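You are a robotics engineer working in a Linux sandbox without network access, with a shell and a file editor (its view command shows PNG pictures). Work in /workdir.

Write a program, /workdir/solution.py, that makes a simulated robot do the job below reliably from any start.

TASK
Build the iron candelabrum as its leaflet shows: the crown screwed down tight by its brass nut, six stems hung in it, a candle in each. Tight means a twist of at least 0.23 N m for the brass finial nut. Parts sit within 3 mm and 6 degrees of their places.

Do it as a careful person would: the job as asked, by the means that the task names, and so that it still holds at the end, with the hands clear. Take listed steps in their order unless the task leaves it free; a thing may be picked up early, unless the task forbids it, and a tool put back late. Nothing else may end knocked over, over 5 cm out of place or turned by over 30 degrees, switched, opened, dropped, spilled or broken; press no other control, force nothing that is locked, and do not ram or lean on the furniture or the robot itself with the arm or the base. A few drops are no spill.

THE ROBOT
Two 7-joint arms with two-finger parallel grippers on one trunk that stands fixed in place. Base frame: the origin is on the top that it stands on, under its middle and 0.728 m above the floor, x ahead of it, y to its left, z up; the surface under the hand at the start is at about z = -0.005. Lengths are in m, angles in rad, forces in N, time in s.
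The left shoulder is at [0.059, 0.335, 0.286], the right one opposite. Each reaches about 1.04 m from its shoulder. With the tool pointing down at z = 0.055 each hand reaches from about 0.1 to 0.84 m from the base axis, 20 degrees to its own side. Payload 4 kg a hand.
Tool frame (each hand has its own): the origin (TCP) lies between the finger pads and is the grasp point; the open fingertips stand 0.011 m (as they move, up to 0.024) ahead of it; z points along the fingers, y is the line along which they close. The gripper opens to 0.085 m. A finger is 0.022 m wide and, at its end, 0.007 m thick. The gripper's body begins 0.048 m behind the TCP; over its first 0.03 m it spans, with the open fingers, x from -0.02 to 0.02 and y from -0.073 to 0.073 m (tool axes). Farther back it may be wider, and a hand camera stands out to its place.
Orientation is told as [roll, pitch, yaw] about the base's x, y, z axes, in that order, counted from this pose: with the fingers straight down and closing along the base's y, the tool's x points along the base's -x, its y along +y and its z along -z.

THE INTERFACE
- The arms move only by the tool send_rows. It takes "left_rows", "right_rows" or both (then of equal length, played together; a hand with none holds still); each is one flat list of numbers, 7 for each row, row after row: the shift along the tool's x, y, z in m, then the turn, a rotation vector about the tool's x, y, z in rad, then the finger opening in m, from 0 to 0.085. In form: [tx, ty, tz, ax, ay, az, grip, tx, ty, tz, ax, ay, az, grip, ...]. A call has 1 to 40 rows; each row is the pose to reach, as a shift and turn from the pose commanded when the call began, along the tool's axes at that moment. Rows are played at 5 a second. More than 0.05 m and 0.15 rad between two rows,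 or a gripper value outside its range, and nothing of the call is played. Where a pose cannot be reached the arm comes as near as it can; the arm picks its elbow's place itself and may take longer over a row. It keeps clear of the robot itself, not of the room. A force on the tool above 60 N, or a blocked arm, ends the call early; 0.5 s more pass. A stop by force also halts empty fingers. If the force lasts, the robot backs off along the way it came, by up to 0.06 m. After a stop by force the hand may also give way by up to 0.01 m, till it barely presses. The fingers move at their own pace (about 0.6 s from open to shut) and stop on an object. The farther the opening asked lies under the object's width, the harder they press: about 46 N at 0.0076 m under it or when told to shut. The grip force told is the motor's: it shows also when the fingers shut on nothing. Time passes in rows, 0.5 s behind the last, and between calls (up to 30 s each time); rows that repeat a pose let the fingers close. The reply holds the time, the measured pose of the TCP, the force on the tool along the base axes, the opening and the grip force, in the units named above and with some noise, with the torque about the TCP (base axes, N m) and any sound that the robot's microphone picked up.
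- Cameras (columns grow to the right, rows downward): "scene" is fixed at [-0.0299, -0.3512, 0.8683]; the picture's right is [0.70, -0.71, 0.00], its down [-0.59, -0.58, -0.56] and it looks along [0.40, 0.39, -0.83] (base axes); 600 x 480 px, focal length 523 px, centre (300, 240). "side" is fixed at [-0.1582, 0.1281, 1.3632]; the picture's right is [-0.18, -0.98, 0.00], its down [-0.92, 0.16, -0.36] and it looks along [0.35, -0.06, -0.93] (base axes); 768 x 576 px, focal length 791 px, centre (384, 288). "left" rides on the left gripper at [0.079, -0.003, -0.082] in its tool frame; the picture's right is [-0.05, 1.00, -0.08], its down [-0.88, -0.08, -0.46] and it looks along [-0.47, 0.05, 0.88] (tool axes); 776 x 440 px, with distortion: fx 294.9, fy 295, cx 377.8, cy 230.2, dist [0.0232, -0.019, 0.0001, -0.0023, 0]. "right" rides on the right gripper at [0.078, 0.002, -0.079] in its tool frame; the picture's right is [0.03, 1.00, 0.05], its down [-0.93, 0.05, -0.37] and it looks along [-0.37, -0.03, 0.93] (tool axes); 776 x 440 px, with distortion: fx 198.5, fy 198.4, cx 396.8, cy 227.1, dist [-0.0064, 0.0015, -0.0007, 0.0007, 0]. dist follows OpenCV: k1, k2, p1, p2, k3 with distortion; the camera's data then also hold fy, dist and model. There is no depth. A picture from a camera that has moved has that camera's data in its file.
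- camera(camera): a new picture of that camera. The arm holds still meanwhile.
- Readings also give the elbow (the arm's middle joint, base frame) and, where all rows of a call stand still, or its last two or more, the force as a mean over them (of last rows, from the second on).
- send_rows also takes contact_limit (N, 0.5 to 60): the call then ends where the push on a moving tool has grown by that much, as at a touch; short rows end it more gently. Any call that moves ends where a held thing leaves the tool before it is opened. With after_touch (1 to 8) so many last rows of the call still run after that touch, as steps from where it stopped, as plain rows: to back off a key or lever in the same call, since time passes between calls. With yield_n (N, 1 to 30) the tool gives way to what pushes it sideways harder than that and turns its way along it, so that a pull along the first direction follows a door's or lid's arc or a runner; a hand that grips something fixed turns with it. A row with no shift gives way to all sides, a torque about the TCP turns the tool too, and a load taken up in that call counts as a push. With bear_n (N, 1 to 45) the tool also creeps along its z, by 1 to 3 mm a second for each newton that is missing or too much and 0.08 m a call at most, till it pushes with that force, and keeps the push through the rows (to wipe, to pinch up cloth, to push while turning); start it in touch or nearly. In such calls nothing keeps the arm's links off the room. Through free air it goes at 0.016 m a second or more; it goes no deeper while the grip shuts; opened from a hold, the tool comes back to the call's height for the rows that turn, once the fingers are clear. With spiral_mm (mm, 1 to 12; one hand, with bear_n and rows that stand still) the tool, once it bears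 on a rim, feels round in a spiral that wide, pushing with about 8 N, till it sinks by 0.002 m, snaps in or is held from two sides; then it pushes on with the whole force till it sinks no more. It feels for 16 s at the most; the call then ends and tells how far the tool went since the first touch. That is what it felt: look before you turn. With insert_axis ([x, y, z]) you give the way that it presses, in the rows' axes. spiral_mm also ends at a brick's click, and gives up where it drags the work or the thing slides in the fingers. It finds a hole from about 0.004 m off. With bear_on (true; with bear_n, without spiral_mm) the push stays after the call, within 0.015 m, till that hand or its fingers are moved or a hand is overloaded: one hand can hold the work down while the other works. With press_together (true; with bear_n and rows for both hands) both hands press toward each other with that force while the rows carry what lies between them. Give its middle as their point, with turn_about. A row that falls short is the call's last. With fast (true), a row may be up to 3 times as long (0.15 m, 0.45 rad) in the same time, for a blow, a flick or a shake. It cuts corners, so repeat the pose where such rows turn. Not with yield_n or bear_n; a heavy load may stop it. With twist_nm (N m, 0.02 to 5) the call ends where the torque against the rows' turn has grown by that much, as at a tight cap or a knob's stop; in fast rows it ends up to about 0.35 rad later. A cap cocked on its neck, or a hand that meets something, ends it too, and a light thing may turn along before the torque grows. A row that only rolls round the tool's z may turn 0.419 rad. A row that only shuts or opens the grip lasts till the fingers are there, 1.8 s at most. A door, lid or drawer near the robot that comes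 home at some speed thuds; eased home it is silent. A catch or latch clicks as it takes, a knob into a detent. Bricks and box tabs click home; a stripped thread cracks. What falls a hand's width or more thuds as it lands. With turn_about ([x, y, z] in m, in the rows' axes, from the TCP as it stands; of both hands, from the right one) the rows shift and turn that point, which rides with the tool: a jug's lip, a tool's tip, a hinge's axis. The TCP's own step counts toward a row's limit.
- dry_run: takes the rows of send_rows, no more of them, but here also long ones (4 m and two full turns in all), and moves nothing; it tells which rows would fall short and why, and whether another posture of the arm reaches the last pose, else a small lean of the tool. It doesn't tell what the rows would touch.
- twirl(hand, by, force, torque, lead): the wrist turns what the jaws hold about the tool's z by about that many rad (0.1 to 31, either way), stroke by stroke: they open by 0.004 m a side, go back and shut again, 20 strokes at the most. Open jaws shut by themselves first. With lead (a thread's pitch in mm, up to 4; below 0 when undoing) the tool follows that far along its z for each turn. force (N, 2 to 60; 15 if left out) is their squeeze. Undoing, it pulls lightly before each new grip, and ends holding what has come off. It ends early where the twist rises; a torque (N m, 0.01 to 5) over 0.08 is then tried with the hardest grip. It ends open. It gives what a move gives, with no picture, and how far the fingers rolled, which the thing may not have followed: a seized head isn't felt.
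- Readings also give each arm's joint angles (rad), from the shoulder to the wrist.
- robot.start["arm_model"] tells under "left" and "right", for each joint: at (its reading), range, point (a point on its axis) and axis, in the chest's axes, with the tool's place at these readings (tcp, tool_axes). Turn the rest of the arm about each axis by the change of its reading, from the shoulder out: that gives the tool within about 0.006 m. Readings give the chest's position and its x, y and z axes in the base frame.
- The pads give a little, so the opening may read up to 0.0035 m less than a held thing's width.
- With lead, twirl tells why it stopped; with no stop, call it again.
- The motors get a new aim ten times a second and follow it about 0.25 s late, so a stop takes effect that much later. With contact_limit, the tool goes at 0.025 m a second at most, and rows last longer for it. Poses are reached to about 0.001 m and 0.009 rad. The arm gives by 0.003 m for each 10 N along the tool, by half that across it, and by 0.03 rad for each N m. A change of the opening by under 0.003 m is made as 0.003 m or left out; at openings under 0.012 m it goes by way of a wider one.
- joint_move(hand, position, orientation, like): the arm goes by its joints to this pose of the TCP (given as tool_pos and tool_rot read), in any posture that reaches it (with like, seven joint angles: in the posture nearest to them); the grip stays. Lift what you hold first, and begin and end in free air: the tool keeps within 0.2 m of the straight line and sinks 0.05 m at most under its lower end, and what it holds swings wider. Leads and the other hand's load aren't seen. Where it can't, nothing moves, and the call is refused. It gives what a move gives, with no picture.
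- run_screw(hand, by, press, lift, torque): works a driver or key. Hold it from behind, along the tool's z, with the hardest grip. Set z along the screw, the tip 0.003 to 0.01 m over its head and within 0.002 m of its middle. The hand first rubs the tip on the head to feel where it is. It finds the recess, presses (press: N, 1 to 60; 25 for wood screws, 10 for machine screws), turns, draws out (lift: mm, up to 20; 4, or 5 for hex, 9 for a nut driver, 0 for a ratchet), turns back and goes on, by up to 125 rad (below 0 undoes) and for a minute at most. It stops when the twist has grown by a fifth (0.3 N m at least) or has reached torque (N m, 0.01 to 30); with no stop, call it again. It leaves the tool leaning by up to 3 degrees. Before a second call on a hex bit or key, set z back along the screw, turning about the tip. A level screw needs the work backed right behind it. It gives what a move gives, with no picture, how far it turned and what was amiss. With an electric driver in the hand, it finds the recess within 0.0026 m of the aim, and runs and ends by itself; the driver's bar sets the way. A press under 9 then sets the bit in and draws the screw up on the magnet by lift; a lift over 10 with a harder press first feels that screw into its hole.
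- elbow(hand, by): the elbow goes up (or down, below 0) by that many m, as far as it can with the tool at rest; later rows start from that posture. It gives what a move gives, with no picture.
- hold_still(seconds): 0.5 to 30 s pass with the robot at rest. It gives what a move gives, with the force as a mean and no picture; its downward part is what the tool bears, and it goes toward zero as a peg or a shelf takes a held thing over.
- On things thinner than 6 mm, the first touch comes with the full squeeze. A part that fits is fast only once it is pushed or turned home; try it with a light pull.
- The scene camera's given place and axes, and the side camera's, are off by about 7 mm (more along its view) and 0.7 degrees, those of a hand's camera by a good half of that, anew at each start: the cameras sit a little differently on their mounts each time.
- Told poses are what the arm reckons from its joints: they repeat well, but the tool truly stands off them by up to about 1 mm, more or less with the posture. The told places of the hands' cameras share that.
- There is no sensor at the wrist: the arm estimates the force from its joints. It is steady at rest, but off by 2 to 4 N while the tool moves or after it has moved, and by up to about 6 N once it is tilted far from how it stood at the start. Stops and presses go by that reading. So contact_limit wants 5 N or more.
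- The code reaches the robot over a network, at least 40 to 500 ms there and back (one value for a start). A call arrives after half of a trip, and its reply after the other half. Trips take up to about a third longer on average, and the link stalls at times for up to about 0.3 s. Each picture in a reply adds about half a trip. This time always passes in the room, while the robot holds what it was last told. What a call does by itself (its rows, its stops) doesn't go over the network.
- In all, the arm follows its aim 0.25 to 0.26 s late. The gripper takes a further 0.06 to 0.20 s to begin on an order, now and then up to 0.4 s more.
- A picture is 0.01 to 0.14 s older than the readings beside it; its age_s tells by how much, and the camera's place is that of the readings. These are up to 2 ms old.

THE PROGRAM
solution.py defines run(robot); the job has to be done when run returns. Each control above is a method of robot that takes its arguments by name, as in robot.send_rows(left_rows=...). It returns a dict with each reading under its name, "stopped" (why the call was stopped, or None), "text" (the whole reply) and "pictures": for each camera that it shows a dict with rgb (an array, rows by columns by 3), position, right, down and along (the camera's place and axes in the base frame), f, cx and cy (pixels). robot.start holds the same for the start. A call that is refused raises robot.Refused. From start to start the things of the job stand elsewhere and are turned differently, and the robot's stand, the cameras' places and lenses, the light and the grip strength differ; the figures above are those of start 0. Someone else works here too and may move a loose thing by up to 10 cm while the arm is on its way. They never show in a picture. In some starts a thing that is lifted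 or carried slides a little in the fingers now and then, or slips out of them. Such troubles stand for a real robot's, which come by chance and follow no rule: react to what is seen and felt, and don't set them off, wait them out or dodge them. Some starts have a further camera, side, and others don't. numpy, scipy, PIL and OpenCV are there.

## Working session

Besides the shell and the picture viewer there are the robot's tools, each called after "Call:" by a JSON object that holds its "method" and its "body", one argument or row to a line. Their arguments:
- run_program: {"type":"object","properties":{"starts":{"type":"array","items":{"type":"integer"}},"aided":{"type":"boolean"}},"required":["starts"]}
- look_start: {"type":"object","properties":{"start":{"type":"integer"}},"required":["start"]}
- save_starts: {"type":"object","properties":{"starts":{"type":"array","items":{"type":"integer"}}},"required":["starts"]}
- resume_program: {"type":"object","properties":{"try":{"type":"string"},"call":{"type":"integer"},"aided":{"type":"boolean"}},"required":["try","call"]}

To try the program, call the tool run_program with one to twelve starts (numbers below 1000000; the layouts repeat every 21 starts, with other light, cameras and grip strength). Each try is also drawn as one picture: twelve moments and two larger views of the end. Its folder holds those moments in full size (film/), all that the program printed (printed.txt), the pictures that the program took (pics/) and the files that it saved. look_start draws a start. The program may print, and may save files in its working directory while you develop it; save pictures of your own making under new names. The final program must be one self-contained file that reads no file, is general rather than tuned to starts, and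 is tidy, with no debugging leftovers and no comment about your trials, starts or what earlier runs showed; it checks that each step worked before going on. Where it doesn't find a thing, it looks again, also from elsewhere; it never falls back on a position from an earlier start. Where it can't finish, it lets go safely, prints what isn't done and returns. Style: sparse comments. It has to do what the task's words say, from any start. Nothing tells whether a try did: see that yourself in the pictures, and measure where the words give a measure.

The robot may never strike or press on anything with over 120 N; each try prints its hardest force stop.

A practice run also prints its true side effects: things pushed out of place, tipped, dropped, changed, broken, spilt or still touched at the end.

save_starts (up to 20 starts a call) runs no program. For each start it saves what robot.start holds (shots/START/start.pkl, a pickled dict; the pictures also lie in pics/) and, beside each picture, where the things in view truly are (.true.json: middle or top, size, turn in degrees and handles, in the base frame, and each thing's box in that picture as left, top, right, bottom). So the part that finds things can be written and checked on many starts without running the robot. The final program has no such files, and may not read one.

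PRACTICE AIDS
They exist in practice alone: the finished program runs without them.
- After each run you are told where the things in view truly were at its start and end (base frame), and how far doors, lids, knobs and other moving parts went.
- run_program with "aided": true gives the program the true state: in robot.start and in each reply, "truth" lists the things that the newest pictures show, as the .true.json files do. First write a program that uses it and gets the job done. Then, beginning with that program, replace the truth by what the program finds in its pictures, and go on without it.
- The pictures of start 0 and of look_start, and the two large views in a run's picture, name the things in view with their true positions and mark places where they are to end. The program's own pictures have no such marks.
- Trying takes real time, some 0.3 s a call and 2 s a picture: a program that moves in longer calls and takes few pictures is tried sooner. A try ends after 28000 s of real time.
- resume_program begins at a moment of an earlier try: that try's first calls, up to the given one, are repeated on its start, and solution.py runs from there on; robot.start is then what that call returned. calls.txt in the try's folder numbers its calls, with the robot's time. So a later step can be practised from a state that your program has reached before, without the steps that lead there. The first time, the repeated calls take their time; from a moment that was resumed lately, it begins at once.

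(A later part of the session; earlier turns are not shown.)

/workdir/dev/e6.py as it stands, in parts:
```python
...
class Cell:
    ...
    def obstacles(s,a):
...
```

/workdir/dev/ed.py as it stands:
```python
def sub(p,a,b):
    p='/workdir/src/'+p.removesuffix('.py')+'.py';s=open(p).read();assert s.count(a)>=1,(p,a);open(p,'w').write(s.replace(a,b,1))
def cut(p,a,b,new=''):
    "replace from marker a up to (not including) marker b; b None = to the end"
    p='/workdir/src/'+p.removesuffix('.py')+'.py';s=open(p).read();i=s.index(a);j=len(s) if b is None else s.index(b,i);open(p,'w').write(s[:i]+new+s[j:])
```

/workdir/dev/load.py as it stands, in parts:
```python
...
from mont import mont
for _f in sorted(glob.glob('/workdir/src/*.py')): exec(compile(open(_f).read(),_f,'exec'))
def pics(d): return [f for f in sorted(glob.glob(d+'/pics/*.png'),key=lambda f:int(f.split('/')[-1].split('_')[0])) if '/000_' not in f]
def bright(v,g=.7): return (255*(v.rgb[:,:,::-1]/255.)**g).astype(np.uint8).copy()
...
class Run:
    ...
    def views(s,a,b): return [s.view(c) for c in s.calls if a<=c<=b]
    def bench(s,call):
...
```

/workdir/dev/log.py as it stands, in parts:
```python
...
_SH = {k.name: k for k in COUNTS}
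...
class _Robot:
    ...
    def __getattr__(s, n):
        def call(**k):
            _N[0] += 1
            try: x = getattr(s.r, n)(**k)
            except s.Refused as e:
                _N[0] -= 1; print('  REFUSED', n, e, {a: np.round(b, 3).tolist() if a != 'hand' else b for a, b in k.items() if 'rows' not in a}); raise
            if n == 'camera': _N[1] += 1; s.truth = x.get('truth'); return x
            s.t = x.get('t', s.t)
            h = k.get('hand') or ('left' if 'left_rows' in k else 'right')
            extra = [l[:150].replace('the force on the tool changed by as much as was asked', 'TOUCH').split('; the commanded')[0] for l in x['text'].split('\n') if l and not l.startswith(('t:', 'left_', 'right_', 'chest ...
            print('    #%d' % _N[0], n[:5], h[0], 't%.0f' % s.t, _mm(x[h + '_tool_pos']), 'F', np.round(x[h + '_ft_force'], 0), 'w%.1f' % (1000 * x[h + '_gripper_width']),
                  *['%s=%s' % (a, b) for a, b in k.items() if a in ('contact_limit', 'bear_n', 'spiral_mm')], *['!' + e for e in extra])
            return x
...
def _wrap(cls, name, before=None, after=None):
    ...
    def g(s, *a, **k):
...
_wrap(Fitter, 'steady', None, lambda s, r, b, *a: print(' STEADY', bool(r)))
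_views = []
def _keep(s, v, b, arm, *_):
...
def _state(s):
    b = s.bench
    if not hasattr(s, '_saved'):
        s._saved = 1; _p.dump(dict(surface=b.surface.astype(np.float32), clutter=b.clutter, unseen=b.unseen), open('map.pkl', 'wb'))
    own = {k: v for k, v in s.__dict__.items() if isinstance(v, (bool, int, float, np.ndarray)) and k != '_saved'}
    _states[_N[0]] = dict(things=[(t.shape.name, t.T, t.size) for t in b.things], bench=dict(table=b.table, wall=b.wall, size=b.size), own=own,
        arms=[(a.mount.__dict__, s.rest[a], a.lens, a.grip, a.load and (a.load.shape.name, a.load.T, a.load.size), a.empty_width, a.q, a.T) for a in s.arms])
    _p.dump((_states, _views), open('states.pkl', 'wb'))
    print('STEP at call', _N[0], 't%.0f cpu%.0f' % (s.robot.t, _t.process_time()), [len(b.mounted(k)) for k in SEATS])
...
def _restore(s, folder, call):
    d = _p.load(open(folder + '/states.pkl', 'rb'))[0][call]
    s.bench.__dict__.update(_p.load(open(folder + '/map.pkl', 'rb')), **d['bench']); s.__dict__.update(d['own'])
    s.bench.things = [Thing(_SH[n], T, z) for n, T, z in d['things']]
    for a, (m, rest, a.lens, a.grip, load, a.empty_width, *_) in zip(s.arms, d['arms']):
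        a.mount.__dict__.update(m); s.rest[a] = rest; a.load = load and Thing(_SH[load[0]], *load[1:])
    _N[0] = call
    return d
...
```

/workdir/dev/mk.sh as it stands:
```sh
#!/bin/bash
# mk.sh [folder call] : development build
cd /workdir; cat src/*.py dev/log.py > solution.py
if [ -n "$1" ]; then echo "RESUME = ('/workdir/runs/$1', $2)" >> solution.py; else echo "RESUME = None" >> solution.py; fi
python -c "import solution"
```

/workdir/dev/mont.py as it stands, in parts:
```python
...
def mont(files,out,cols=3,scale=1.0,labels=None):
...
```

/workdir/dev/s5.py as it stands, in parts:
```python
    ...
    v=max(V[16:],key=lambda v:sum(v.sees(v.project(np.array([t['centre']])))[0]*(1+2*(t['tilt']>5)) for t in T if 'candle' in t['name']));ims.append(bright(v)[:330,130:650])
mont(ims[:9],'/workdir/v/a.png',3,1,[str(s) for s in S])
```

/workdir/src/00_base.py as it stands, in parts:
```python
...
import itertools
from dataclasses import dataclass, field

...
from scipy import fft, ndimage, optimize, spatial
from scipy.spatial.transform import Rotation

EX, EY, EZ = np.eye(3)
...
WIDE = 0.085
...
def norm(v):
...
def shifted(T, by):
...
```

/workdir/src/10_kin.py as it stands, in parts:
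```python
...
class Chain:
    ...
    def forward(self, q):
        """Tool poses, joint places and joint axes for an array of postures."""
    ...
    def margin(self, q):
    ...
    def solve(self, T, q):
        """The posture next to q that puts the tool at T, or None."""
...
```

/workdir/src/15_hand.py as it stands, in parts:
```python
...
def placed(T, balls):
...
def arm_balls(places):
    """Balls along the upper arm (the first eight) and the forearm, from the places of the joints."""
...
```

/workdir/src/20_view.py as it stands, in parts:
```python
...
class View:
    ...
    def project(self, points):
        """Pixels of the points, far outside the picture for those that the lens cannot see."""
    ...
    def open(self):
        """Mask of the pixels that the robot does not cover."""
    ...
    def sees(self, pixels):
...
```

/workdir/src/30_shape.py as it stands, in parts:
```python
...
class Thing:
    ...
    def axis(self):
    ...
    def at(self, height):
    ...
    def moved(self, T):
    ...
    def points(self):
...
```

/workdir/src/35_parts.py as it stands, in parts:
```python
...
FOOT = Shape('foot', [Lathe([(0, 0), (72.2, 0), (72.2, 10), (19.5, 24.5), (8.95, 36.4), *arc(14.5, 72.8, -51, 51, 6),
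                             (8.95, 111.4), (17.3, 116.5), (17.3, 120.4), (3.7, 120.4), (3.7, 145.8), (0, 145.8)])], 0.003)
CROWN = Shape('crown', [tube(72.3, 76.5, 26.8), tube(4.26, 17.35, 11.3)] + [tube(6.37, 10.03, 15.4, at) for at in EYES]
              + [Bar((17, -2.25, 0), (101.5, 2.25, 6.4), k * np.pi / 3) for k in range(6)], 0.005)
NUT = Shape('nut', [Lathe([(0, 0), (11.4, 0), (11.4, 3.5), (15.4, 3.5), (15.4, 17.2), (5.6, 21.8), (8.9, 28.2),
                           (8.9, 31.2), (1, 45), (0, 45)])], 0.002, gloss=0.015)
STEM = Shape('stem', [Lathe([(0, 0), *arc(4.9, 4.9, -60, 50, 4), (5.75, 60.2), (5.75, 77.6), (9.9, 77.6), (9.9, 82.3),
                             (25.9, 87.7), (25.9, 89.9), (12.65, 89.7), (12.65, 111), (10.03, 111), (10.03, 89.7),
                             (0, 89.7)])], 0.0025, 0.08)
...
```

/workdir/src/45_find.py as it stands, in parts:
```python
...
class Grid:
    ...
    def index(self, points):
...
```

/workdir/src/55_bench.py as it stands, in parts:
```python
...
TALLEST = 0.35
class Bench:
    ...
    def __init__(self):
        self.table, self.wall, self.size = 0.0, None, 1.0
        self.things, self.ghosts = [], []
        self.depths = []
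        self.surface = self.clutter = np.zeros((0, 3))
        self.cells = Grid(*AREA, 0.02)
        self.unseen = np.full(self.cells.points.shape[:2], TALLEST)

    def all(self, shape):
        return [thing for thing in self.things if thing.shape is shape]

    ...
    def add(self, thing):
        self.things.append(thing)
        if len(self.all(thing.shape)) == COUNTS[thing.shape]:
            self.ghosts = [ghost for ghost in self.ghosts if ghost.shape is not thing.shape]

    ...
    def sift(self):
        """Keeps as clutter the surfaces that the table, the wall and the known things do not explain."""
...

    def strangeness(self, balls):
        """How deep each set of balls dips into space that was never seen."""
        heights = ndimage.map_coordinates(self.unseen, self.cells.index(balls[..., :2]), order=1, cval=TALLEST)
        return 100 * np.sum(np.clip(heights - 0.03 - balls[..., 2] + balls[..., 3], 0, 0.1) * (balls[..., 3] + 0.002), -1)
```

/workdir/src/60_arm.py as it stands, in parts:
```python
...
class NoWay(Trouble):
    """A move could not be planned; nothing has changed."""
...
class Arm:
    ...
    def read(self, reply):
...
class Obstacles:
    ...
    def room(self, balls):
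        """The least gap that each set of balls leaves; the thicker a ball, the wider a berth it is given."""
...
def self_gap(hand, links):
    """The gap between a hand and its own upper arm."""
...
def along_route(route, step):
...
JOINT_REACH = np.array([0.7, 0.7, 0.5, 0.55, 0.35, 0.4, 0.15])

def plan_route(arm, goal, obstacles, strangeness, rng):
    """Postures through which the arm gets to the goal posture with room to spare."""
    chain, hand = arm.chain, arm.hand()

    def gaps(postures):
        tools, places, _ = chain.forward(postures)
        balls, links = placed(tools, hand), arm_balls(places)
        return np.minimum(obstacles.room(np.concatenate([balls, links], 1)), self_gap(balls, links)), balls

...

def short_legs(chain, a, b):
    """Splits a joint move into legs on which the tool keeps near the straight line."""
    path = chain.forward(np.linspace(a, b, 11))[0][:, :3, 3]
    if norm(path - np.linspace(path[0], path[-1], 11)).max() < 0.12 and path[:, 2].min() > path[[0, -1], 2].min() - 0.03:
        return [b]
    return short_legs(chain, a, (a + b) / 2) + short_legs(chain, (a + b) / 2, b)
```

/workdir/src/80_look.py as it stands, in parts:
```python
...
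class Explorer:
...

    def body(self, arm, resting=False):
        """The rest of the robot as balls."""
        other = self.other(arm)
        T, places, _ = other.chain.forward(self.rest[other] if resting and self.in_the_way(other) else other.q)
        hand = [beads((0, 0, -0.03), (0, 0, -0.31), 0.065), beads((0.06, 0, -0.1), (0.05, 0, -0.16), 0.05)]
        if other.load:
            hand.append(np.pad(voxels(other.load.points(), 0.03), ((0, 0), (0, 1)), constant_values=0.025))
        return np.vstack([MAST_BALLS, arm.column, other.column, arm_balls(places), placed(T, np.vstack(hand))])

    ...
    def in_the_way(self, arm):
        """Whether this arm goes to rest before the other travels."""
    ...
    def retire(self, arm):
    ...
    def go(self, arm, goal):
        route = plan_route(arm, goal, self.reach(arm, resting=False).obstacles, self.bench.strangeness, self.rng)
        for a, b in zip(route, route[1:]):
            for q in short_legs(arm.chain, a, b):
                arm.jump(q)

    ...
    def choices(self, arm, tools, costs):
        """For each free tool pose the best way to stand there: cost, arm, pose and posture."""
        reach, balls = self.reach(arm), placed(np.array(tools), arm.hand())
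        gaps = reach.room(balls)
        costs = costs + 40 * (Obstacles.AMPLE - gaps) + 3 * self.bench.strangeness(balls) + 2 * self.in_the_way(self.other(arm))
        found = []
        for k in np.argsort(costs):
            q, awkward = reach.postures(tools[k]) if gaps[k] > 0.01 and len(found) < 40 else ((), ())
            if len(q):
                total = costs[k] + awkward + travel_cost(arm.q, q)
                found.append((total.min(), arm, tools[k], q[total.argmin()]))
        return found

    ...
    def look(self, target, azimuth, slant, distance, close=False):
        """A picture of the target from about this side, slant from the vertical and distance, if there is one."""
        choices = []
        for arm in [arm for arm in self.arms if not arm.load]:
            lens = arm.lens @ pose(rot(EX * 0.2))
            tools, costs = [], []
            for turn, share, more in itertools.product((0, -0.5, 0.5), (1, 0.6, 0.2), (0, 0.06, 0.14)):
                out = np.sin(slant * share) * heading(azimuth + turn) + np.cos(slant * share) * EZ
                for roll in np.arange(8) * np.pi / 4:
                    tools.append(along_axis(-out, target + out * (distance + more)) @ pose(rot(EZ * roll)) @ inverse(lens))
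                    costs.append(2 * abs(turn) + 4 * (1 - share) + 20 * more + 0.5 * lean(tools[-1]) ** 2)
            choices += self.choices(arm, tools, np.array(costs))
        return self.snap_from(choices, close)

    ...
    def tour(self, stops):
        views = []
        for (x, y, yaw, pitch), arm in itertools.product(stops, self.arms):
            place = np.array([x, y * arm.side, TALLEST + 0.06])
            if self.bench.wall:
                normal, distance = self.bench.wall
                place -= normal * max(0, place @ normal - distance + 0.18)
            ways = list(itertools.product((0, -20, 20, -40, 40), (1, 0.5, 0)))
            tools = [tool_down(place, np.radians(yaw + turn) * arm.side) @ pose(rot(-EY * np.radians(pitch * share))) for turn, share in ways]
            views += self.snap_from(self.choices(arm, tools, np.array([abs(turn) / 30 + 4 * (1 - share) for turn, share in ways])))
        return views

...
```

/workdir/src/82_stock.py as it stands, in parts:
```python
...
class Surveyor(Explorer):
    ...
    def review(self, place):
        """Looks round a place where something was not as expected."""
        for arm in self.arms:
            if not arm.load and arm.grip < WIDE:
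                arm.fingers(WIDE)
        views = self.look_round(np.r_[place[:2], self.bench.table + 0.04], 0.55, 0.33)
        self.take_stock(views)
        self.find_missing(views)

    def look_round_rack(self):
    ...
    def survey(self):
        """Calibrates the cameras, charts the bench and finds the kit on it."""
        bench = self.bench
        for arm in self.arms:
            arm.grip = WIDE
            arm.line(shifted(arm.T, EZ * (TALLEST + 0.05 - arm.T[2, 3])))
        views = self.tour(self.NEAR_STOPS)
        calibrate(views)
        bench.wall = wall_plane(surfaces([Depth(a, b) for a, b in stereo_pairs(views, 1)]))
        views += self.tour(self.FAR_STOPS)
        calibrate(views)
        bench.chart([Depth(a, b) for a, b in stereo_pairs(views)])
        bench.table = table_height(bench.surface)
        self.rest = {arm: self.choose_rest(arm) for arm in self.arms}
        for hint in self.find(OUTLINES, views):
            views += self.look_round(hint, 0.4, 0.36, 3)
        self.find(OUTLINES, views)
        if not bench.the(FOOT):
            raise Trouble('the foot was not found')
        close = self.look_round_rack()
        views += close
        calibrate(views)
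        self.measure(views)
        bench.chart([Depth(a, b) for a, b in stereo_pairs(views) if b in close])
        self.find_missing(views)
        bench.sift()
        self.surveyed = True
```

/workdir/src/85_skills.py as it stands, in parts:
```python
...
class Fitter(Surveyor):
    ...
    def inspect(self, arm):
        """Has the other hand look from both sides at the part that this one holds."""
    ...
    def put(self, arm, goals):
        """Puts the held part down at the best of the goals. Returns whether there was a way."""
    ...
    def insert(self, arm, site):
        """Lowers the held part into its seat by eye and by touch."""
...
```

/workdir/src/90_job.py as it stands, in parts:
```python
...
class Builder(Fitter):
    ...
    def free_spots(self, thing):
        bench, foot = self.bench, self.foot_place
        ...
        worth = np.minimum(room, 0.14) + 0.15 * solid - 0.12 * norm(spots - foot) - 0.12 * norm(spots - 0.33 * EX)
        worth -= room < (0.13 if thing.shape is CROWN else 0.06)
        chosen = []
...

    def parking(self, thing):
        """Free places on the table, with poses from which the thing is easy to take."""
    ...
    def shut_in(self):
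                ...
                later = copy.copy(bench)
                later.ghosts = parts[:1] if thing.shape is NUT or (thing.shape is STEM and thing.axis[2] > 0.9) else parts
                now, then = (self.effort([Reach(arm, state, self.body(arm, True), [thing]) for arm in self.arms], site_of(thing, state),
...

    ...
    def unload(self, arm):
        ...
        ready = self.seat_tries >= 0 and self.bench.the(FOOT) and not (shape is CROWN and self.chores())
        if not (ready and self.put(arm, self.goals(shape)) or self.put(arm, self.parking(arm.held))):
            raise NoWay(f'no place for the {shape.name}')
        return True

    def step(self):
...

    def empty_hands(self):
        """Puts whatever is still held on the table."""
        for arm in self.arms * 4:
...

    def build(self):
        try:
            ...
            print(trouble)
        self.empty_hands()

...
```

View /workdir/runs/021_start11/film.png

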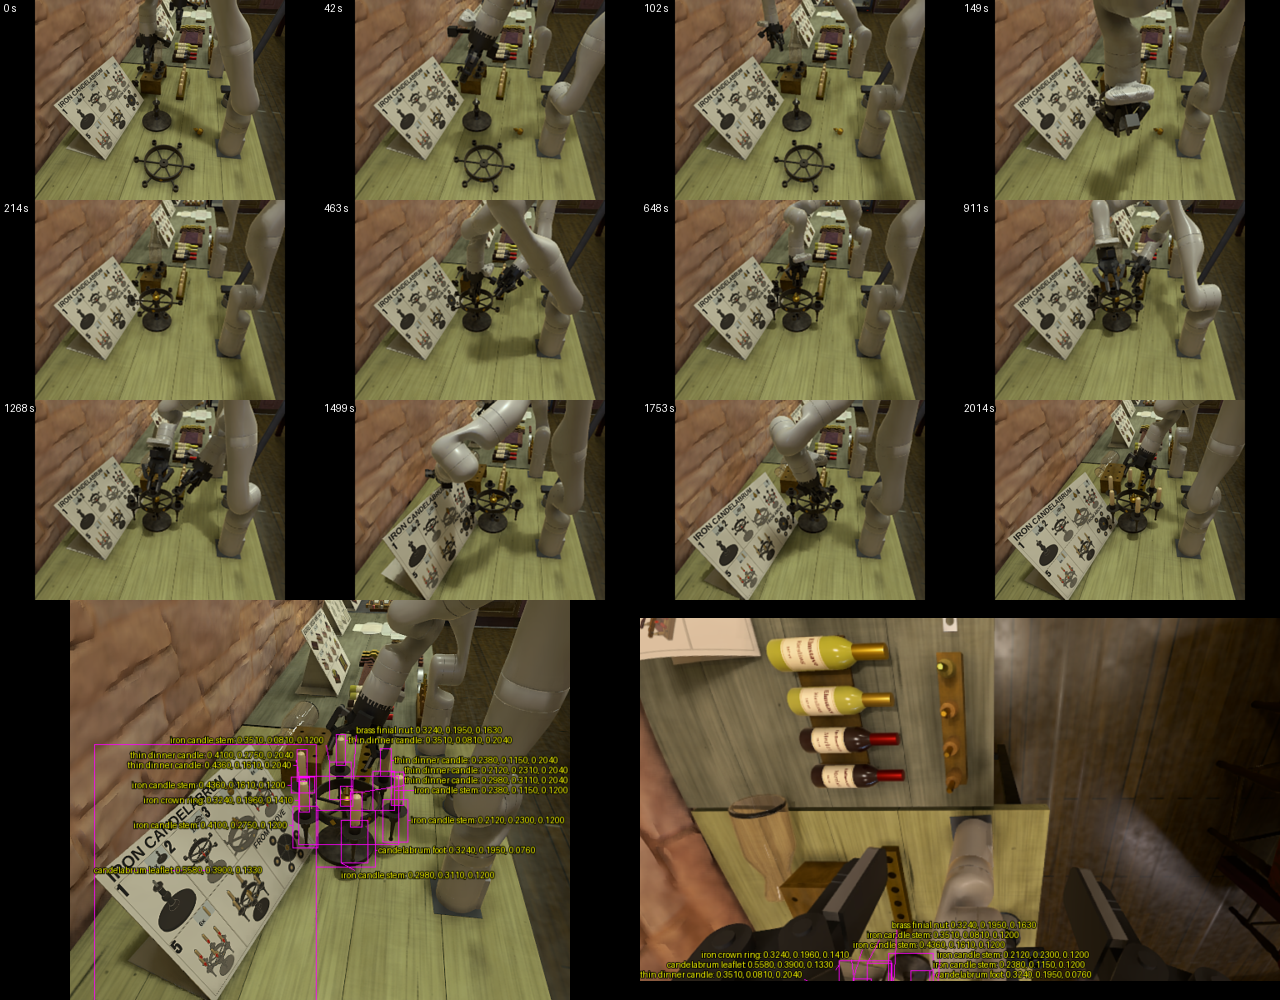

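```bash
cd /workdir && sed -i "s/not l.startswith(('t:', /not l.startswith(('t:', 'stops so far', /" dev/log.py && sed -i 's/ !stops so far: [0-9]*//' runs/021_start11/printed.txt && cat > dev/t_moved.py <<'EOF'
import pickle,sys,numpy as np
for name in sys.argv[1:]:
    raw=pickle.load(open('/workdir/runs/'+name+'/states.pkl','rb'))[1]; last={}
    for r in raw:
        for x in r[2] or []:
            n=x['name']
            if n.split()[-1] in('stem','candle','nut','ring'): continue
            if n not in last or np.linalg.norm(np.subtract(x['centre'],last[n][0]))>.004: print(name,r[0],n,x['centre'],x['size'],x['tilt'],'(last seen %s)'%(last[n][1]) if n in last else '')
            last[n]=(x['centre'],r[0])
EOF
python dev/t_moved.py 021_start11; python dev/t_moved.py 021_start1{0,2,3,5,6,7,8} 017_start{2,3,4,5,6,7,8,14} 015_start0| grep -v "foot\|leaflet" | cut -c5-
```

```text
021_start11 4 candelabrum foot [0.406, 0.197, 0.076] [0.153, 0.153, 0.154] 0 
021_start11 10 turned oak post [0.08, -0.511, 0.074] [0.029, 0.029, 0.135] 0 
021_start11 20 candelabrum leaflet [0.65, 0.229, 0.133] [0.438, 0.207, 0.268] 0 
021_start11 28 carafe [0.522, -0.522, 0.134] [0.104, 0.104, 0.266] 0 
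021_start11 52 wide cask hoop [0.36, 0.711, 0.009] [0.163, 0.163, 0.019] 0 
021_start11 143 turned oak post [0.077, -0.574, 0.074] [0.029, 0.029, 0.135] 0 (last seen 12)
021_start11 326 turned oak post [0.08, -0.511, 0.074] [0.029, 0.029, 0.135] 0 (last seen 165)
021_start11 392 turned oak post [0.077, -0.574, 0.074] [0.029, 0.029, 0.135] 0 (last seen 329)
021_start11 442 candelabrum foot [0.331, 0.193, 0.076] [0.153, 0.153, 0.154] 0 (last seen 429)
021_start11 442 candelabrum leaflet [0.491, 0.388, 0.165] [0.438, 0.207, 0.268] 30 (last seen 429)
021_start11 444 candelabrum leaflet [0.514, 0.411, 0.154] [0.438, 0.207, 0.268] 15 (last seen 442)
021_start11 447 candelabrum foot [0.324, 0.195, 0.076] [0.153, 0.153, 0.154] 0 (last seen 444)
021_start11 447 candelabrum leaflet [0.522, 0.4, 0.155] [0.438, 0.207, 0.268] 15 (last seen 444)
021_start11 462 carafe [0.557, -0.341, 0.05] [0.104, 0.104, 0.266] 91 (last seen 364)
021_start11 499 turned oak post [0.08, -0.511, 0.074] [0.029, 0.029, 0.135] 0 (last seen 497)
021_start11 502 turned oak post [0.077, -0.574, 0.074] [0.029, 0.029, 0.135] 0 (last seen 499)
021_start11 519 candelabrum leaflet [0.558, 0.39, 0.133] [0.438, 0.207, 0.268] 0 (last seen 481)
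021_start11 537 small red wine bottle [0.289, -0.513, 0.033] [0.052, 0.052, 0.188] 90 
start10 28 framed grape picture [0.468, 0.677, 0.078] [0.126, 0.089, 0.167] 0 
start10 43 small red wine bottle [-0.216, -0.291, -0.005] [0.05, 0.05, 0.193] 90 
start10 57 wide cask hoop [0.688, 0.538, 0.003] [0.154, 0.154, 0.017] 0 
start12 4 opened merlot bottle [0.641, -0.512, 0.146] [0.072, 0.072, 0.304] 0 
start12 6 wide cask hoop [0.293, 0.382, 0.002] [0.149, 0.149, 0.016] 0 
start12 8 oak stave [0.25, 0.54, 0.087] [0.039, 0.023, 0.174] 1 
start12 28 oak stave [0.3, 0.542, 0.087] [0.039, 0.023, 0.174] 1 (last seen 10)
start12 41 small red wine bottle [0.299, -0.705, 0.011] [0.047, 0.047, 0.181] 90 
start12 230 oak stave [0.2, 0.538, 0.087] [0.039, 0.023, 0.174] 1 (last seen 34)
start12 243 oak stave [0.198, 0.61, 0.087] [0.039, 0.023, 0.174] 1 (last seen 241)
start12 249 oak stave [0.2, 0.538, 0.087] [0.039, 0.023, 0.174] 1 (last seen 243)
start12 261 oak stave [0.198, 0.61, 0.087] [0.039, 0.023, 0.174] 1 (last seen 249)
start12 296 turned oak post [0.108, -0.719, 0.048] [0.026, 0.026, 0.122] 0 
start13 8 opened syrah bottle [0.055, 0.522, 0.145] [0.074, 0.074, 0.294] 0 
start13 12 small red wine bottle [0.256, -0.473, 0.019] [0.046, 0.046, 0.17] 90 
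start13 53 wide cask hoop [0.225, 0.558, 0.006] [0.154, 0.154, 0.015] 0 
start13 273 turned oak post [0.082, -0.604, 0.055] [0.025, 0.025, 0.118] 0 
start15 12 small red wine bottle [0.212, -0.497, 0.02] [0.046, 0.046, 0.171] 90 
start15 39 oak stave [0.083, 0.771, 0.077] [0.036, 0.021, 0.161] 1 
start15 104 turned oak post [0.03, -0.576, 0.056] [0.026, 0.026, 0.121] 0 
start15 347 wide cask hoop [0.12, 0.623, -0.001] [0.153, 0.153, 0.016] 0 
start15 359 framed grape picture [0.454, 0.594, 0.068] [0.116, 0.082, 0.153] 0 
start16 30 small red wine bottle [0.264, -0.543, 0.029] [0.051, 0.051, 0.192] 90 
start16 53 narrow cask hoop [0.455, 0.781, 0.009] [0.15, 0.15, 0.023] 0 
start16 72 wide cask hoop [0.263, 0.708, 0.006] [0.176, 0.176, 0.017] 0 
start16 78 turned oak post [0.061, -0.621, 0.069] [0.028, 0.028, 0.134] 0 
start17 4 small red wine bottle [0.293, -0.508, -0.007] [0.047, 0.047, 0.179] 90 
start17 28 wide cask hoop [0.352, 0.553, 0.006] [0.158, 0.158, 0.017] 0 
start17 32 oak stave [0.356, 0.734, 0.089] [0.038, 0.023, 0.171] 1 
start18 4 carafe [0.492, 0.254, 0.115] [0.094, 0.094, 0.24] 0 
start18 8 oak stave [0.249, 0.48, 0.093] [0.041, 0.024, 0.184] 1 
start18 12 oak stave [0.196, 0.475, 0.093] [0.041, 0.024, 0.184] 1 (last seen 10)
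start18 28 oak stave [0.302, 0.484, 0.093] [0.041, 0.024, 0.184] 1 (last seen 14)
start18 39 ice bucket [0.131, -0.556, 0.086] [0.198, 0.189, 0.183] 0 
start18 43 small red wine bottle [0.34, -0.755, -0.013] [0.047, 0.047, 0.177] 90 
start18 45 oak stave [0.19, 0.55, 0.093] [0.041, 0.024, 0.184] 1 (last seen 34)
start18 53 wide cask hoop [0.324, 0.333, 0.003] [0.16, 0.16, 0.015] 0 
start2 4 oak stave [0.259, 0.451, 0.088] [0.039, 0.023, 0.176] 1 
start2 8 oak stave [0.208, 0.448, 0.088] [0.039, 0.023, 0.176] 1 (last seen 6)
start2 16 oak stave [0.259, 0.451, 0.088] [0.039, 0.023, 0.176] 1 (last seen 14)
start2 32 oak stave [0.254, 0.523, 0.088] [0.039, 0.023, 0.176] 1 (last seen 30)
start2 39 oak stave [0.153, 0.516, 0.088] [0.039, 0.023, 0.176] 1 (last seen 34)
start2 41 small red wine bottle [0.264, -0.758, 0.033] [0.045, 0.045, 0.17] 90 
start2 83 narrow cask hoop [0.402, 0.388, 0.005] [0.133, 0.133, 0.021] 0 
start3 32 oak stave [0.237, 0.71, 0.087] [0.04, 0.024, 0.18] 1 
start3 41 small red wine bottle [0.207, -0.53, 0.005] [0.047, 0.047, 0.172] 90 
start3 50 wide cask hoop [0.332, 0.599, 0.0] [0.144, 0.144, 0.017] 0 
start4 4 turned oak post [0.083, -0.876, 0.065] [0.027, 0.027, 0.127] 0 
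start4 7 oak stave [0.217, 0.485, 0.098] [0.043, 0.026, 0.191] 1 
start4 13 oak stave [0.162, 0.479, 0.098] [0.043, 0.026, 0.191] 1 (last seen 11)
start4 29 oak stave [0.217, 0.485, 0.098] [0.043, 0.026, 0.191] 1 (last seen 15)
start4 38 oak stave [0.099, 0.552, 0.098] [0.043, 0.026, 0.191] 1 (last seen 35)
start4 40 framed grape picture [0.098, -0.613, 0.076] [0.122, 0.086, 0.161] 0 
start4 44 small red wine bottle [0.278, -0.848, 0.026] [0.047, 0.047, 0.188] 90 
start4 46 carafe [0.574, -0.838, 0.121] [0.098, 0.098, 0.25] 0 
start4 52 wide cask hoop [0.196, 0.339, 0.005] [0.151, 0.151, 0.018] 0 
start5 4 opened syrah bottle [0.594, -0.275, 0.162] [0.083, 0.083, 0.327] 0 
start5 10 small red wine bottle [0.159, -0.501, 0.055] [0.05, 0.05, 0.195] 90 
start5 58 tumbler [0.576, 0.613, 0.046] [0.083, 0.081, 0.095] 0 
start5 224 wide cask hoop [0.282, 0.683, 0.007] [0.164, 0.164, 0.018] 0 
start5 231 turned oak post [-0.05, -0.561, 0.095] [0.028, 0.028, 0.132] 0 
start6 10 turned oak post [0.151, -0.489, 0.068] [0.026, 0.026, 0.123] 0 
start6 28 small red wine bottle [0.342, -0.461, 0.03] [0.046, 0.046, 0.18] 90 
start6 34 turned oak post [0.156, -0.547, 0.068] [0.026, 0.026, 0.123] 0 (last seen 16)
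start6 52 wide cask hoop [0.208, 0.655, 0.002] [0.157, 0.157, 0.018] 0 
start6 73 turned oak post [0.161, -0.605, 0.068] [0.026, 0.026, 0.123] 0 (last seen 34)
start7 4 opened syrah bottle [0.405, -0.449, 0.146] [0.077, 0.077, 0.305] 0 
start7 71 carafe [0.131, 0.54, 0.114] [0.094, 0.094, 0.241] 0 
start7 80 wide cask hoop [0.287, 0.496, 0.002] [0.162, 0.162, 0.017] 0 
start7 169 turned oak post [-0.094, -0.582, 0.06] [0.026, 0.026, 0.123] 0 
start7 338 small red wine bottle [0.099, -0.592, 0.023] [0.048, 0.048, 0.181] 90 
start8 4 small red wine bottle [0.245, -0.61, 0.074] [0.054, 0.054, 0.194] 90 
start8 7 opened syrah bottle [0.256, 0.523, 0.165] [0.086, 0.086, 0.342] 0 
start8 54 steel spittoon [0.662, 0.526, 0.077] [0.173, 0.168, 0.164] 0 
start8 127 turned oak post [0.034, -0.609, 0.115] [0.029, 0.029, 0.137] 0 
start14 4 opened merlot bottle [0.454, -0.375, 0.147] [0.073, 0.073, 0.308] 0 
start14 267 turned oak post [-0.025, -0.568, 0.059] [0.026, 0.026, 0.124] 0 Traceback (most recent call last):
  File "/workdir/dev/t_moved.py", line 5, in <module>
    for x in r[2] or []:
             ~^^^
IndexError: tuple index out of range
```

```bash
cd /workdir && awk '/^    #/{n=substr($1,2)+0} n>=345 && n<=438 && (/joint/ || /GRASP|INSERT|REFUSED/)' runs/021_start11/printed.txt | sed 's/ F \[.*//; s/it found no way there; nothing moved//' | awk '{n=substr($1,2)+0} !(n>372 && n<420)' | cut -c1-260; cat > dev/t_a.py <<'EOF'
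exec(open('/workdir/dev/load.py').read())
ims=[]
for name in ('021_start11','021_start18','017_start7'):
    R=Run(name); n=0
    c=[x for r in R.raw for x in r[2] if x['name']=='carafe'][0]; c=np.array(c['centre'])
    for v in R.views(0,80):
        P=v.project(c+np.array([(x,y,z) for x in(-.06,.06) for y in(-.06,.06) for z in(-.14,.14)]))
        if v.sees(v.project(c[None]))[0] and n<5:
            a=np.clip(P.min(0),0,np.array(v.size)-9).astype(int);b=np.clip(P.max(0),9,v.size).astype(int); n+=1
            im=bright(v,.9)[a[1]:b[1],a[0]:b[0]]; k=230/max(im.shape[:2]); im=cv2.resize(im,None,fx=k,fy=k); cv2.putText(im,'%s %d'%(name[9:],v.call),(3,12),0,.45,(0,255,0)); ims.append(im)
import inspect; print(inspect.signature(mont))
mont(ims,'/workdir/v/a.png',5)
EOF
python dev/t_a.py
```

```text
    #345 joint l t1081 [14.4 595.7 456.0]
    #346 joint r t1084 [380.0 -159.7 410.2]
    #348 joint l t1087 [291.0 563.2 434.3]
    #349 joint l t1091 [440.1 269.9 409.9]
    #351 joint l t1095 [291.2 563.3 434.3]
    #352 joint l t1099 [14.6 596.4 455.4]
    #353 joint r t1103 [439.9 -270.1 410.2]
    #355 joint l t1107 [399.7 399.8 409.9]
    #357 joint l t1112 [14.6 596.1 455.6]
    #358 joint r t1114 [399.7 -400.5 409.2]
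    #360 joint l t1118 [319.9 519.4 410.3]
    #362 joint l t1122 [15.2 596.2 455.7]
    #363 joint r t1123 [320.3 -520.3 409.6]
    #365 joint r t1143 [443.4 -90.0 423.3]
    #366 joint r t1147 [179.9 142.8 105.1]
 GRASP stem [98.8 229.4 4.6] t76.7 left cost 1.3 lean 34 w27/45 way [0.0 0.0 110.0]
 INSERT stem [396.5 315.9 61.7] t0.0 left cost 5.9 lean 45 w27/45 way [0.0 -0.0 86.0]
 INSERT stem [397.3 315.7 61.2] t0.0 left cost 2.8 lean 44 w27/45 way [0.0 -0.0 86.0]
    #423 joint r t1304 [466.9 -539.7 348.7]
    #424 joint r t1307 [570.5 -167.7 296.5]
    #425 joint r t1310 [289.8 202.4 223.1]
    #427 joint r t1314 [558.4 -163.5 435.6]
    #428 joint r t1318 [416.1 134.5 204.5]
    #430 joint r t1322 [752.6 -297.7 357.8]
    #431 joint r t1324 [512.9 -778.4 442.7]
    #432 joint r t1328 [121.9 -800.8 433.8]
    #433 joint r t1330 [14.7 -596.3 455.6]
    #434 joint l t1332 [404.5 305.9 355.6]
    #435 joint l t1338 [771.5 476.0 417.8]
  REFUSED joint_move  {'hand': 'left', 'position': [0.397, 0.328, 0.296], 'orientation': [-0.009, 0.774, 1.645], 'like': [-0.594, 0.288, 0.001, 1.86, 2.479, -1.465, -0.819]}
  REFUSED joint_move  {'hand': 'left', 'position': [0.692, 0.383, 0.353], 'orientation': [-0.434, 0.878, 2.247], 'like': [-0.331, 0.345, 0.018, 1.72, 1.952, -0.606, -1.239]}
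    #436 joint l t1340 [762.7 431.7 400.0]
    #437 joint l t1342 [691.0 382.4 353.1]
    #438 joint l t1345 [500.5 329.9 346.2]
(files, out, cols=3, scale=1.0, labels=None)
```

```bash
cd /workdir && python - <<'EOF'
import cv2
im=cv2.imread('v/a.png');print(im.shape)
EOF
```

```text
(690, 1150, 3)
```

View /workdir/v/a.png

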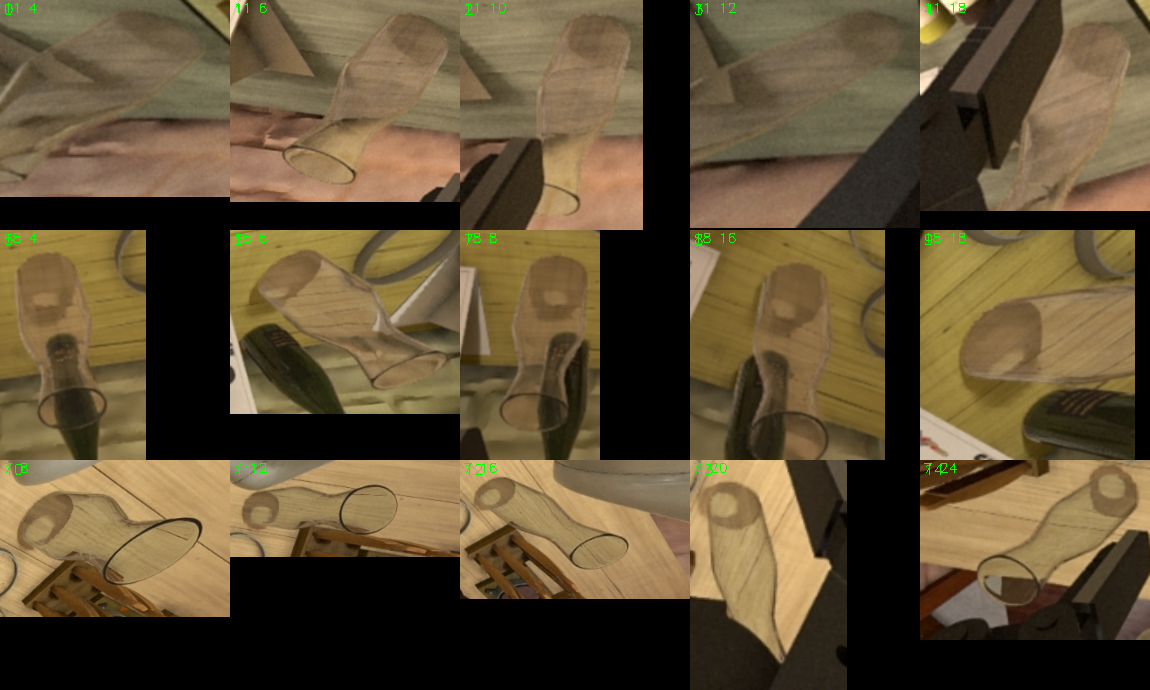

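```bash
cd /workdir && cat src/10_kin.py | sed -n 1,200p | grep -n "def \|\"\"\"" ; grep -n -A8 "^def in_sight" src/*.py | cut -d- -f3- ; grep -n -A14 "^class Grid" src/*.py | cut -d- -f3-; cat > /tmp/e.py <<'EOF'
exec(open('/workdir/dev/ed.py').read())
sub('00_base','from dataclasses import dataclass, field','from dataclasses import dataclass')
sub('00_base','from scipy.spatial.transform','from scipy.sparse import csgraph\nfrom scipy.spatial.transform')
sub('55_bench','''TALLEST)

    def all(''','''TALLEST)
        self.outside = np.ones_like(self.unseen)

    def all(''')
sub('55_bench','''        self.things.append(thing)
''','''        self.things.append(thing)
        self.outside = np.minimum(self.outside, spatial.cKDTree(thing.points()[::9, :2]).query(self.cells.points)[0])
''')
cut('55_bench','    def strangeness(',None,'''    def fence(self, bases):
        """Notes how far each cell lies outside the zone that the kit and the arms' bases span."""
        sides = spatial.ConvexHull(np.vstack([thing.points() for thing in self.things] + bases)[:, :2]).equations
        self.outside = np.max(self.cells.points @ sides[:, :2].T + sides[:, 2], axis=-1)

    def hazard(self, balls):
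        """How deep each set of balls dips into space where something may stand: glass, the unseen, or a thing that was moved."""
        centres, radii, cells = balls[..., :3], balls[..., 3], self.cells.index(balls[..., :2])
        unseen, outside = (ndimage.map_coordinates(values, cells, order=1, mode='nearest') for values in (self.unseen, self.outside))
        tallest = TALLEST + (np.clip(6 * (centres @ self.wall[0] + radii + 0.1 - self.wall[1]), 0, 1) if self.wall else 0)
        heights = np.maximum(unseen - 0.03, tallest * np.clip((outside + radii - 0.05) / 0.06, -0.1, 1))
        for ghost in self.ghosts:
            near = norm(centres[..., :2] - ghost.at(0)[:2]) - radii < (0.24 if ghost.shape in (FOOT, CROWN) else 0.14)
            heights = np.maximum(heights, np.where(near, ghost.points()[:, 2].max() + 0.02, -1))
        return 100 * np.sum(np.clip(heights - centres[..., 2] + radii, 0, 0.1) * (radii + 0.002), -1)


''')
cut('60_arm','def plan_route(','def short_legs(','''def plan_route(arm, goal, obstacles, hazard, rng):
    """Postures through which the arm gets to the goal posture: the best way through a graph whose legs are tried as needed."""
    chain, hand = arm.chain, arm.hand()

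    def gaps_and_tolls(postures):
        tools, places, _ = chain.forward(postures)
        balls, links = placed(tools, hand), arm_balls(places)
        both = np.concatenate([balls, links], 1)
        gaps = np.minimum(obstacles.room(both), self_gap(balls, links))
        return gaps, 600 * (obstacles.AMPLE - gaps) ** 2 + hazard(both)

    def toll(leg):
        for step in (0.15, 0.025):
            gaps, tolls = gaps_and_tolls(along_route(leg, step))
            if gaps.min() < least:
                return np.inf
        return tolls.mean() * norm((leg[1] - leg[0]) * JOINT_REACH) / step

    def length(a, b):
        return abs(a - b).max(axis=-1) + 0.3 * abs(a - b) @ JOINT_REACH + 0.3

    ends = np.array([arm.q, goal])
    least = min(0.002, gaps_and_tolls(ends)[0].min() - 0.001)
    best, route = length(*ends) + toll(ends), ends
    if best < length(*ends) + 1:
        return route
    raised = [chain.solve(shifted(chain.forward(q)[0], EZ * by), q) for q in np.linspace(*ends, 3) for by in (0.06, 0.14, 0.24, 0.36)]
    raised = np.array([*ends] + [q for q in raised if q is not None and chain.margin(q).min() > 0.03])
    a, b = raised[rng.integers(len(raised), size=(2, 500))]
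    mixed = a + rng.uniform(size=a.shape) * (b - a) + rng.normal(size=a.shape) * rng.uniform(0.1, 0.7, (len(a), 1))
    gaps, tolls = gaps_and_tolls(mixed)
    order = np.argsort(8 * tolls + length(mixed, arm.q) + length(mixed, goal) + rng.uniform(0, 2, len(mixed)))
    nodes = np.vstack([raised, mixed[order][(gaps > 0.012)[order] & (chain.margin(mixed).min(axis=1) > 0.1)[order]][:45]])
    costs, tried = length(nodes[:, None], nodes), set()
    for _ in range(700):
        totals, before = csgraph.dijkstra(costs, indices=0, return_predecessors=True)
        if totals[1] >= best - 0.5 - 0.02 * len(tried):
            break
        way = [1]
        while way[0]:
            way.insert(0, before[way[0]])
        for i, j in set(zip(way, way[1:])) - tried:
            tried |= {(i, j), (j, i)}
            costs[i, j] = costs[j, i] = costs[i, j] + toll(nodes[[i, j]])
        if costs[way[:-1], way[1:]].sum() < best:
            best, route = costs[way[:-1], way[1:]].sum(), nodes[way]
    if best == np.inf:
        raise NoWay(f'no free way for the {arm.name} arm')
    return route


''')
import re,glob
for f in glob.glob('/workdir/src/*.py'):
    s=open(f).read(); open(f,'w').write(s.replace('strangeness','hazard'))
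sub('80_look','in itertools.product(stops, self.arms):','in itertools.product(stops, self.empty_arms()):')
sub('80_look','for arm in [arm for arm in self.arms if not arm.load]:','for arm in self.empty_arms():')
sub('80_look','''    def body(self''','''    def empty_arms(self):
        return [arm for arm in self.arms if not arm.load]

    def body(self''')
sub('80_look','if gaps[k] > 0.01 and len(found) < 40','if gaps[k] > 0.015 and costs[k] < 25 and len(found) < 40')
sub('82_stock','''        for arm in self.arms:
            if not arm.load and arm.grip < WIDE:''','''        for arm in self.empty_arms():
            if arm.grip < WIDE:''')
sub('82_stock','''        close = self.look_round_rack()
''','''        bases = [arm.chain.shoulder for arm in self.arms]
        bench.fence(bases)
        close = self.look_round_rack()
''')
sub('82_stock','''        bench.sift()
''','''        bench.fence(bases)
        bench.sift()
''')
sub('90_job','''later.ghosts = parts[:1] if thing.shape is NUT or (thing.shape is STEM and thing.axis[2] > 0.9) else parts''',
 '''later.things = bench.things + (parts[:1] if thing.shape is NUT or (thing.shape is STEM and thing.axis[2] > 0.9) else parts)''')
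sub('90_job','''        worth -= room <''','''        worth -= 1.5 * np.maximum(ndimage.map_coordinates(bench.outside, bench.cells.index(spots[:, :2]), order=1, cval=1) + 0.04, 0)
        worth -= room <''')
sub('90_job','''                    self.put(arm, self.parking(arm.held))
''','''                    self.put(arm, self.parking(arm.held))
                if self.in_the_way(arm):
                    self.retire(arm)
''')
sub('90_job','''    def empty_hands(self):
        """Puts whatever is still held on the table."""''','''    def withdraw(self):
        """Puts whatever is still held on the table and takes the hands clear."""''')
sub('90_job','self.empty_hands()','self.withdraw()')
s=open('/workdir/dev/log.py').read()
s=s.replace("bench=dict(table=b.table,","bench=dict(outside=b.outside, table=b.table,")
s=s.replace("    for a, (m, rest,","    if 'outside' not in d['bench']:\n        now, s.bench.things = s.bench.things, [Thing(_SH[n], T, z) for n, T, z in next(iter(_p.load(open(folder + '/states.pkl', 'rb'))[0].values()))['things']]; s.bench.fence([a.chain.shoulder for a in s.arms]); s.bench.things = []; [s.bench.add(t) for t in now]\n    for a, (m, rest,")
s=s.replace("_views = []","""_route0 = plan_route
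def plan_route(arm, goal, obstacles, hazard, rng):
    t0 = _t.process_time(); r = _route0(arm, goal, obstacles, hazard, rng); T, P, _ = arm.chain.forward(along_route(r, .025))
    b = np.concatenate([placed(T, arm.hand()), arm_balls(P)], 1); h, g = hazard(b), obstacles.room(b); L = abs(np.diff(r, axis=0)).max(1).sum()
    if h.max() > max(h[0], h[-1]) + 1 or g.min() < min(g[0], g[-1], .012) - .003 or L > 6 or _t.process_time() - t0 > 3 or h.max() > 4:
        print(' ROUTE %s legs %d len %.1f hazard %.1f/%.1f/%.1f gap %.0f/%.0f/%.0f cpu %.1f' % (arm.name, len(r) - 1, L, h[0], h.max(), h[-1], 1e3 * g[0], 1e3 * g.min(), 1e3 * g[-1], _t.process_time() - t0))
    return r
_wrap(Arm, 'jump', None, lambda s, r, b, q: abs(q - s.q).max() > .15 and print(' POSTURE off by', np.round(s.q - q, 2)))
_views = []""",1)
open('/workdir/dev/log.py','w').write(s)
EOF
python /tmp/e.py && dev/mk.sh && for s in 10 11; do python dev/mock.py 021_start$s > /tmp/m$s.txt 2>&1 & done; wait; for s in 10 11; do grep -v "^STEP\|inserted" /tmp/m$s.txt | cut -c1-110 | sed 's/ way .*//'| grep -v "candle.*cost [0-3]"; done
```

```text
3:def turns_about(axis, angles):
10:    """One arm, from the model that the robot tells."""
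12:    def __init__(self, model, chest):
25:    def forward(self, q):
26:        """Tool poses, joint places and joint axes for an array of postures."""
39:    def margin(self, q):
42:    def postures(self, T, swivels=(0, -0.4, 0.4, -0.8, 0.8)):
43:        """Rough postures that put the tool at T, with the elbow swung by these angles from its top."""
58:        def zyz(R, s):
66:    def solve(self, T, q):
67:        """The posture next to q that puts the tool at T, or None."""
src/45_find.py:46:def in_sight(thing, view, others=()):
    """The share of a thing that a view can show."""
    points = thing.points()[::len(thing.shape.points) // 40]
    seen = view.sees(view.project(points))
    for other in neighbours(thing, others) if seen.any() else ():
        seen &= ~other.hides(points, view.eye)
    return seen.mean()


src/45_find.py:3:class Grid:
    def __init__(self, low, high, step):
        self.low, self.step = np.array(low, float), step
        self.points = np.stack(np.meshgrid(*(np.arange(a, b + step / 2, step) for a, b in zip(low, high)), indexing='ij'), -1)

    def index(self, points):
        return np.moveaxis((points - self.low) / self.step, -1, 0)


def peaks(score, spacing, count):
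    top = np.argwhere((score == ndimage.maximum_filter(score, spacing)) & (score > 0))
    return [tuple(at) for at in top[np.argsort(-score[tuple(top.T)])[:count]]]


def level_edges(views, grid):
 GRASP crown [471.2 403.4 -4.2] t0.0 left cost 1.6 lean 0 w3/21
 INSERT crown [279.0 85.7 116.4] t0.0 left cost 2.7 lean 0 w3/21
 GRASP nut [269.6 281.2 10.0] t90.8 right cost 2.1 lean 0 w31/49
 LAY nut [294.0 325.7 11.2] t90.0 right cost 6.3 lean 9 w31/49
 GRASP nut [294.0 325.7 11.2] t90.0 left cost 2.7 lean 45 w31/42
no free
 GRASP nut [294.0 325.7 11.2] t90.0 left cost 3.4 lean 45 w31/49
 INSERT nut [279.0 85.7 136.1] t0.0 left cost 3.8 lean 45 w31/49
 GRASP nut [279.0 85.7 136.1] t0.0 right cost 2.2 lean 0 w31/49
 GRASP stem [209.4 -97.3 10.2] t0.1 right cost 1.1 lean 15 w25/43
 INSERT stem [207.5 0.4 54.1] t0.0 right cost 1.1 lean 15 w25/43
 GRASP stem [160.8 -147.3 10.2] t0.2 left cost 2.2 lean 0 w25/43
 ROUTE right legs 4 len 3.7 hazard 0.0/1.4/1.4 gap 30/9/26 cpu 1.0
 INSERT stem [317.1 -18.9 54.1] t0.0 left cost 1.2 lean 0 w25/43
 GRASP stem [210.6 -195.7 10.2] t0.1 left cost 1.0 lean 0 w25/43
 INSERT stem [388.6 66.4 54.1] t0.0 left cost 1.4 lean 0 w25/43
 GRASP stem [161.6 -245.6 10.2] t0.2 left cost 1.4 lean 15 w25/43
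 INSERT stem [169.4 105.0 54.1] t0.0 left cost 4.0 lean 15 w25/43
 GRASP stem [258.9 -182.9 0.1] t76.1 left cost 1.6 lean 1 w25/43
 INSERT stem [241.0 190.3 54.1] t0.0 left cost 7.5 lean 74 w25/43
 GRASP stem [6.8 -181.6 -1.4] t75.9 left cost 3.0 lean 14 w5/15
 LAY stem [454.0 207.1 -0.6] t75.6 left cost 4.3 lean 17 w5/23
 GRASP stem [454.0 207.1 -0.6] t75.6 left cost 0.9 lean 30 w25/43
 INSERT stem [350.6 171.0 54.1] t0.0 left cost 6.5 lean 44 w25/43
 ROUTE left legs 2 len 1.1 hazard 0.0/0.0/0.0 gap 30/8/30 cpu 0.2
 REVIEW
UNDONE [] t1441 cpu36
 GRASP crown [339.0 449.6 -0.9] t0.0 left cost 1.9 lean 0 w3/21
 ROUTE left legs 1 len 0.7 hazard 0.0/0.0/0.0 gap 30/9/30 cpu 0.0
 INSERT crown [405.8 197.5 126.3] t0.0 left cost 0.7 lean 0 w3/21
 GRASP nut [175.3 263.8 17.1] t90.9 right cost 2.9 lean 21 w33/51
 INSERT nut [405.8 197.5 147.0] t0.0 right cost 9.0 lean 75 w33/41
 GRASP nut [405.8 197.5 147.0] t0.0 left cost 1.9 lean 0 w33/51
 GRASP stem [440.4 -76.2 14.7] t0.3 left cost 1.1 lean 0 w27/45
 INSERT stem [523.1 197.5 60.6] t0.0 left cost 1.2 lean 0 w27/45
 GRASP stem [436.4 -149.7 14.6] t0.3 left cost 1.1 lean 0 w27/45
 INSERT stem [347.1 95.9 60.6] t0.0 left cost 3.7 lean 0 w27/45
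 GRASP stem [510.5 -153.8 14.8] t0.0 right cost 1.7 lean 0 w27/45
 INSERT stem [288.5 197.5 60.6] t0.0 right cost 3.6 lean 0 w27/45
 GRASP stem [432.5 -223.0 14.7] t0.2 right cost 1.3 lean 0 w27/45
 INSERT stem [464.5 95.9 60.6] t0.0 right cost 4.7 lean 0 w27/45
 GRASP stem [637.1 -26.6 3.4] t75.9 right cost 2.8 lean 31 w27/43
 INSERT stem [347.1 299.1 60.6] t0.0 right cost 6.7 lean 59 w27/40
 GRASP stem [614.9 -210.7 2.9] t76.0 right cost 1.2 lean 1 w27/45
 LAY stem [100.2 153.1 3.0] t75.6 right cost 4.6 lean 11 w27/45
 GRASP stem [100.2 153.1 3.0] t75.6 right cost 1.0 lean 30 w27/45
 INSERT stem [464.5 299.1 60.6] t0.0 right cost 6.4 lean 44 w27/40
 REVIEW
UNDONE [] t1353 cpu33
```

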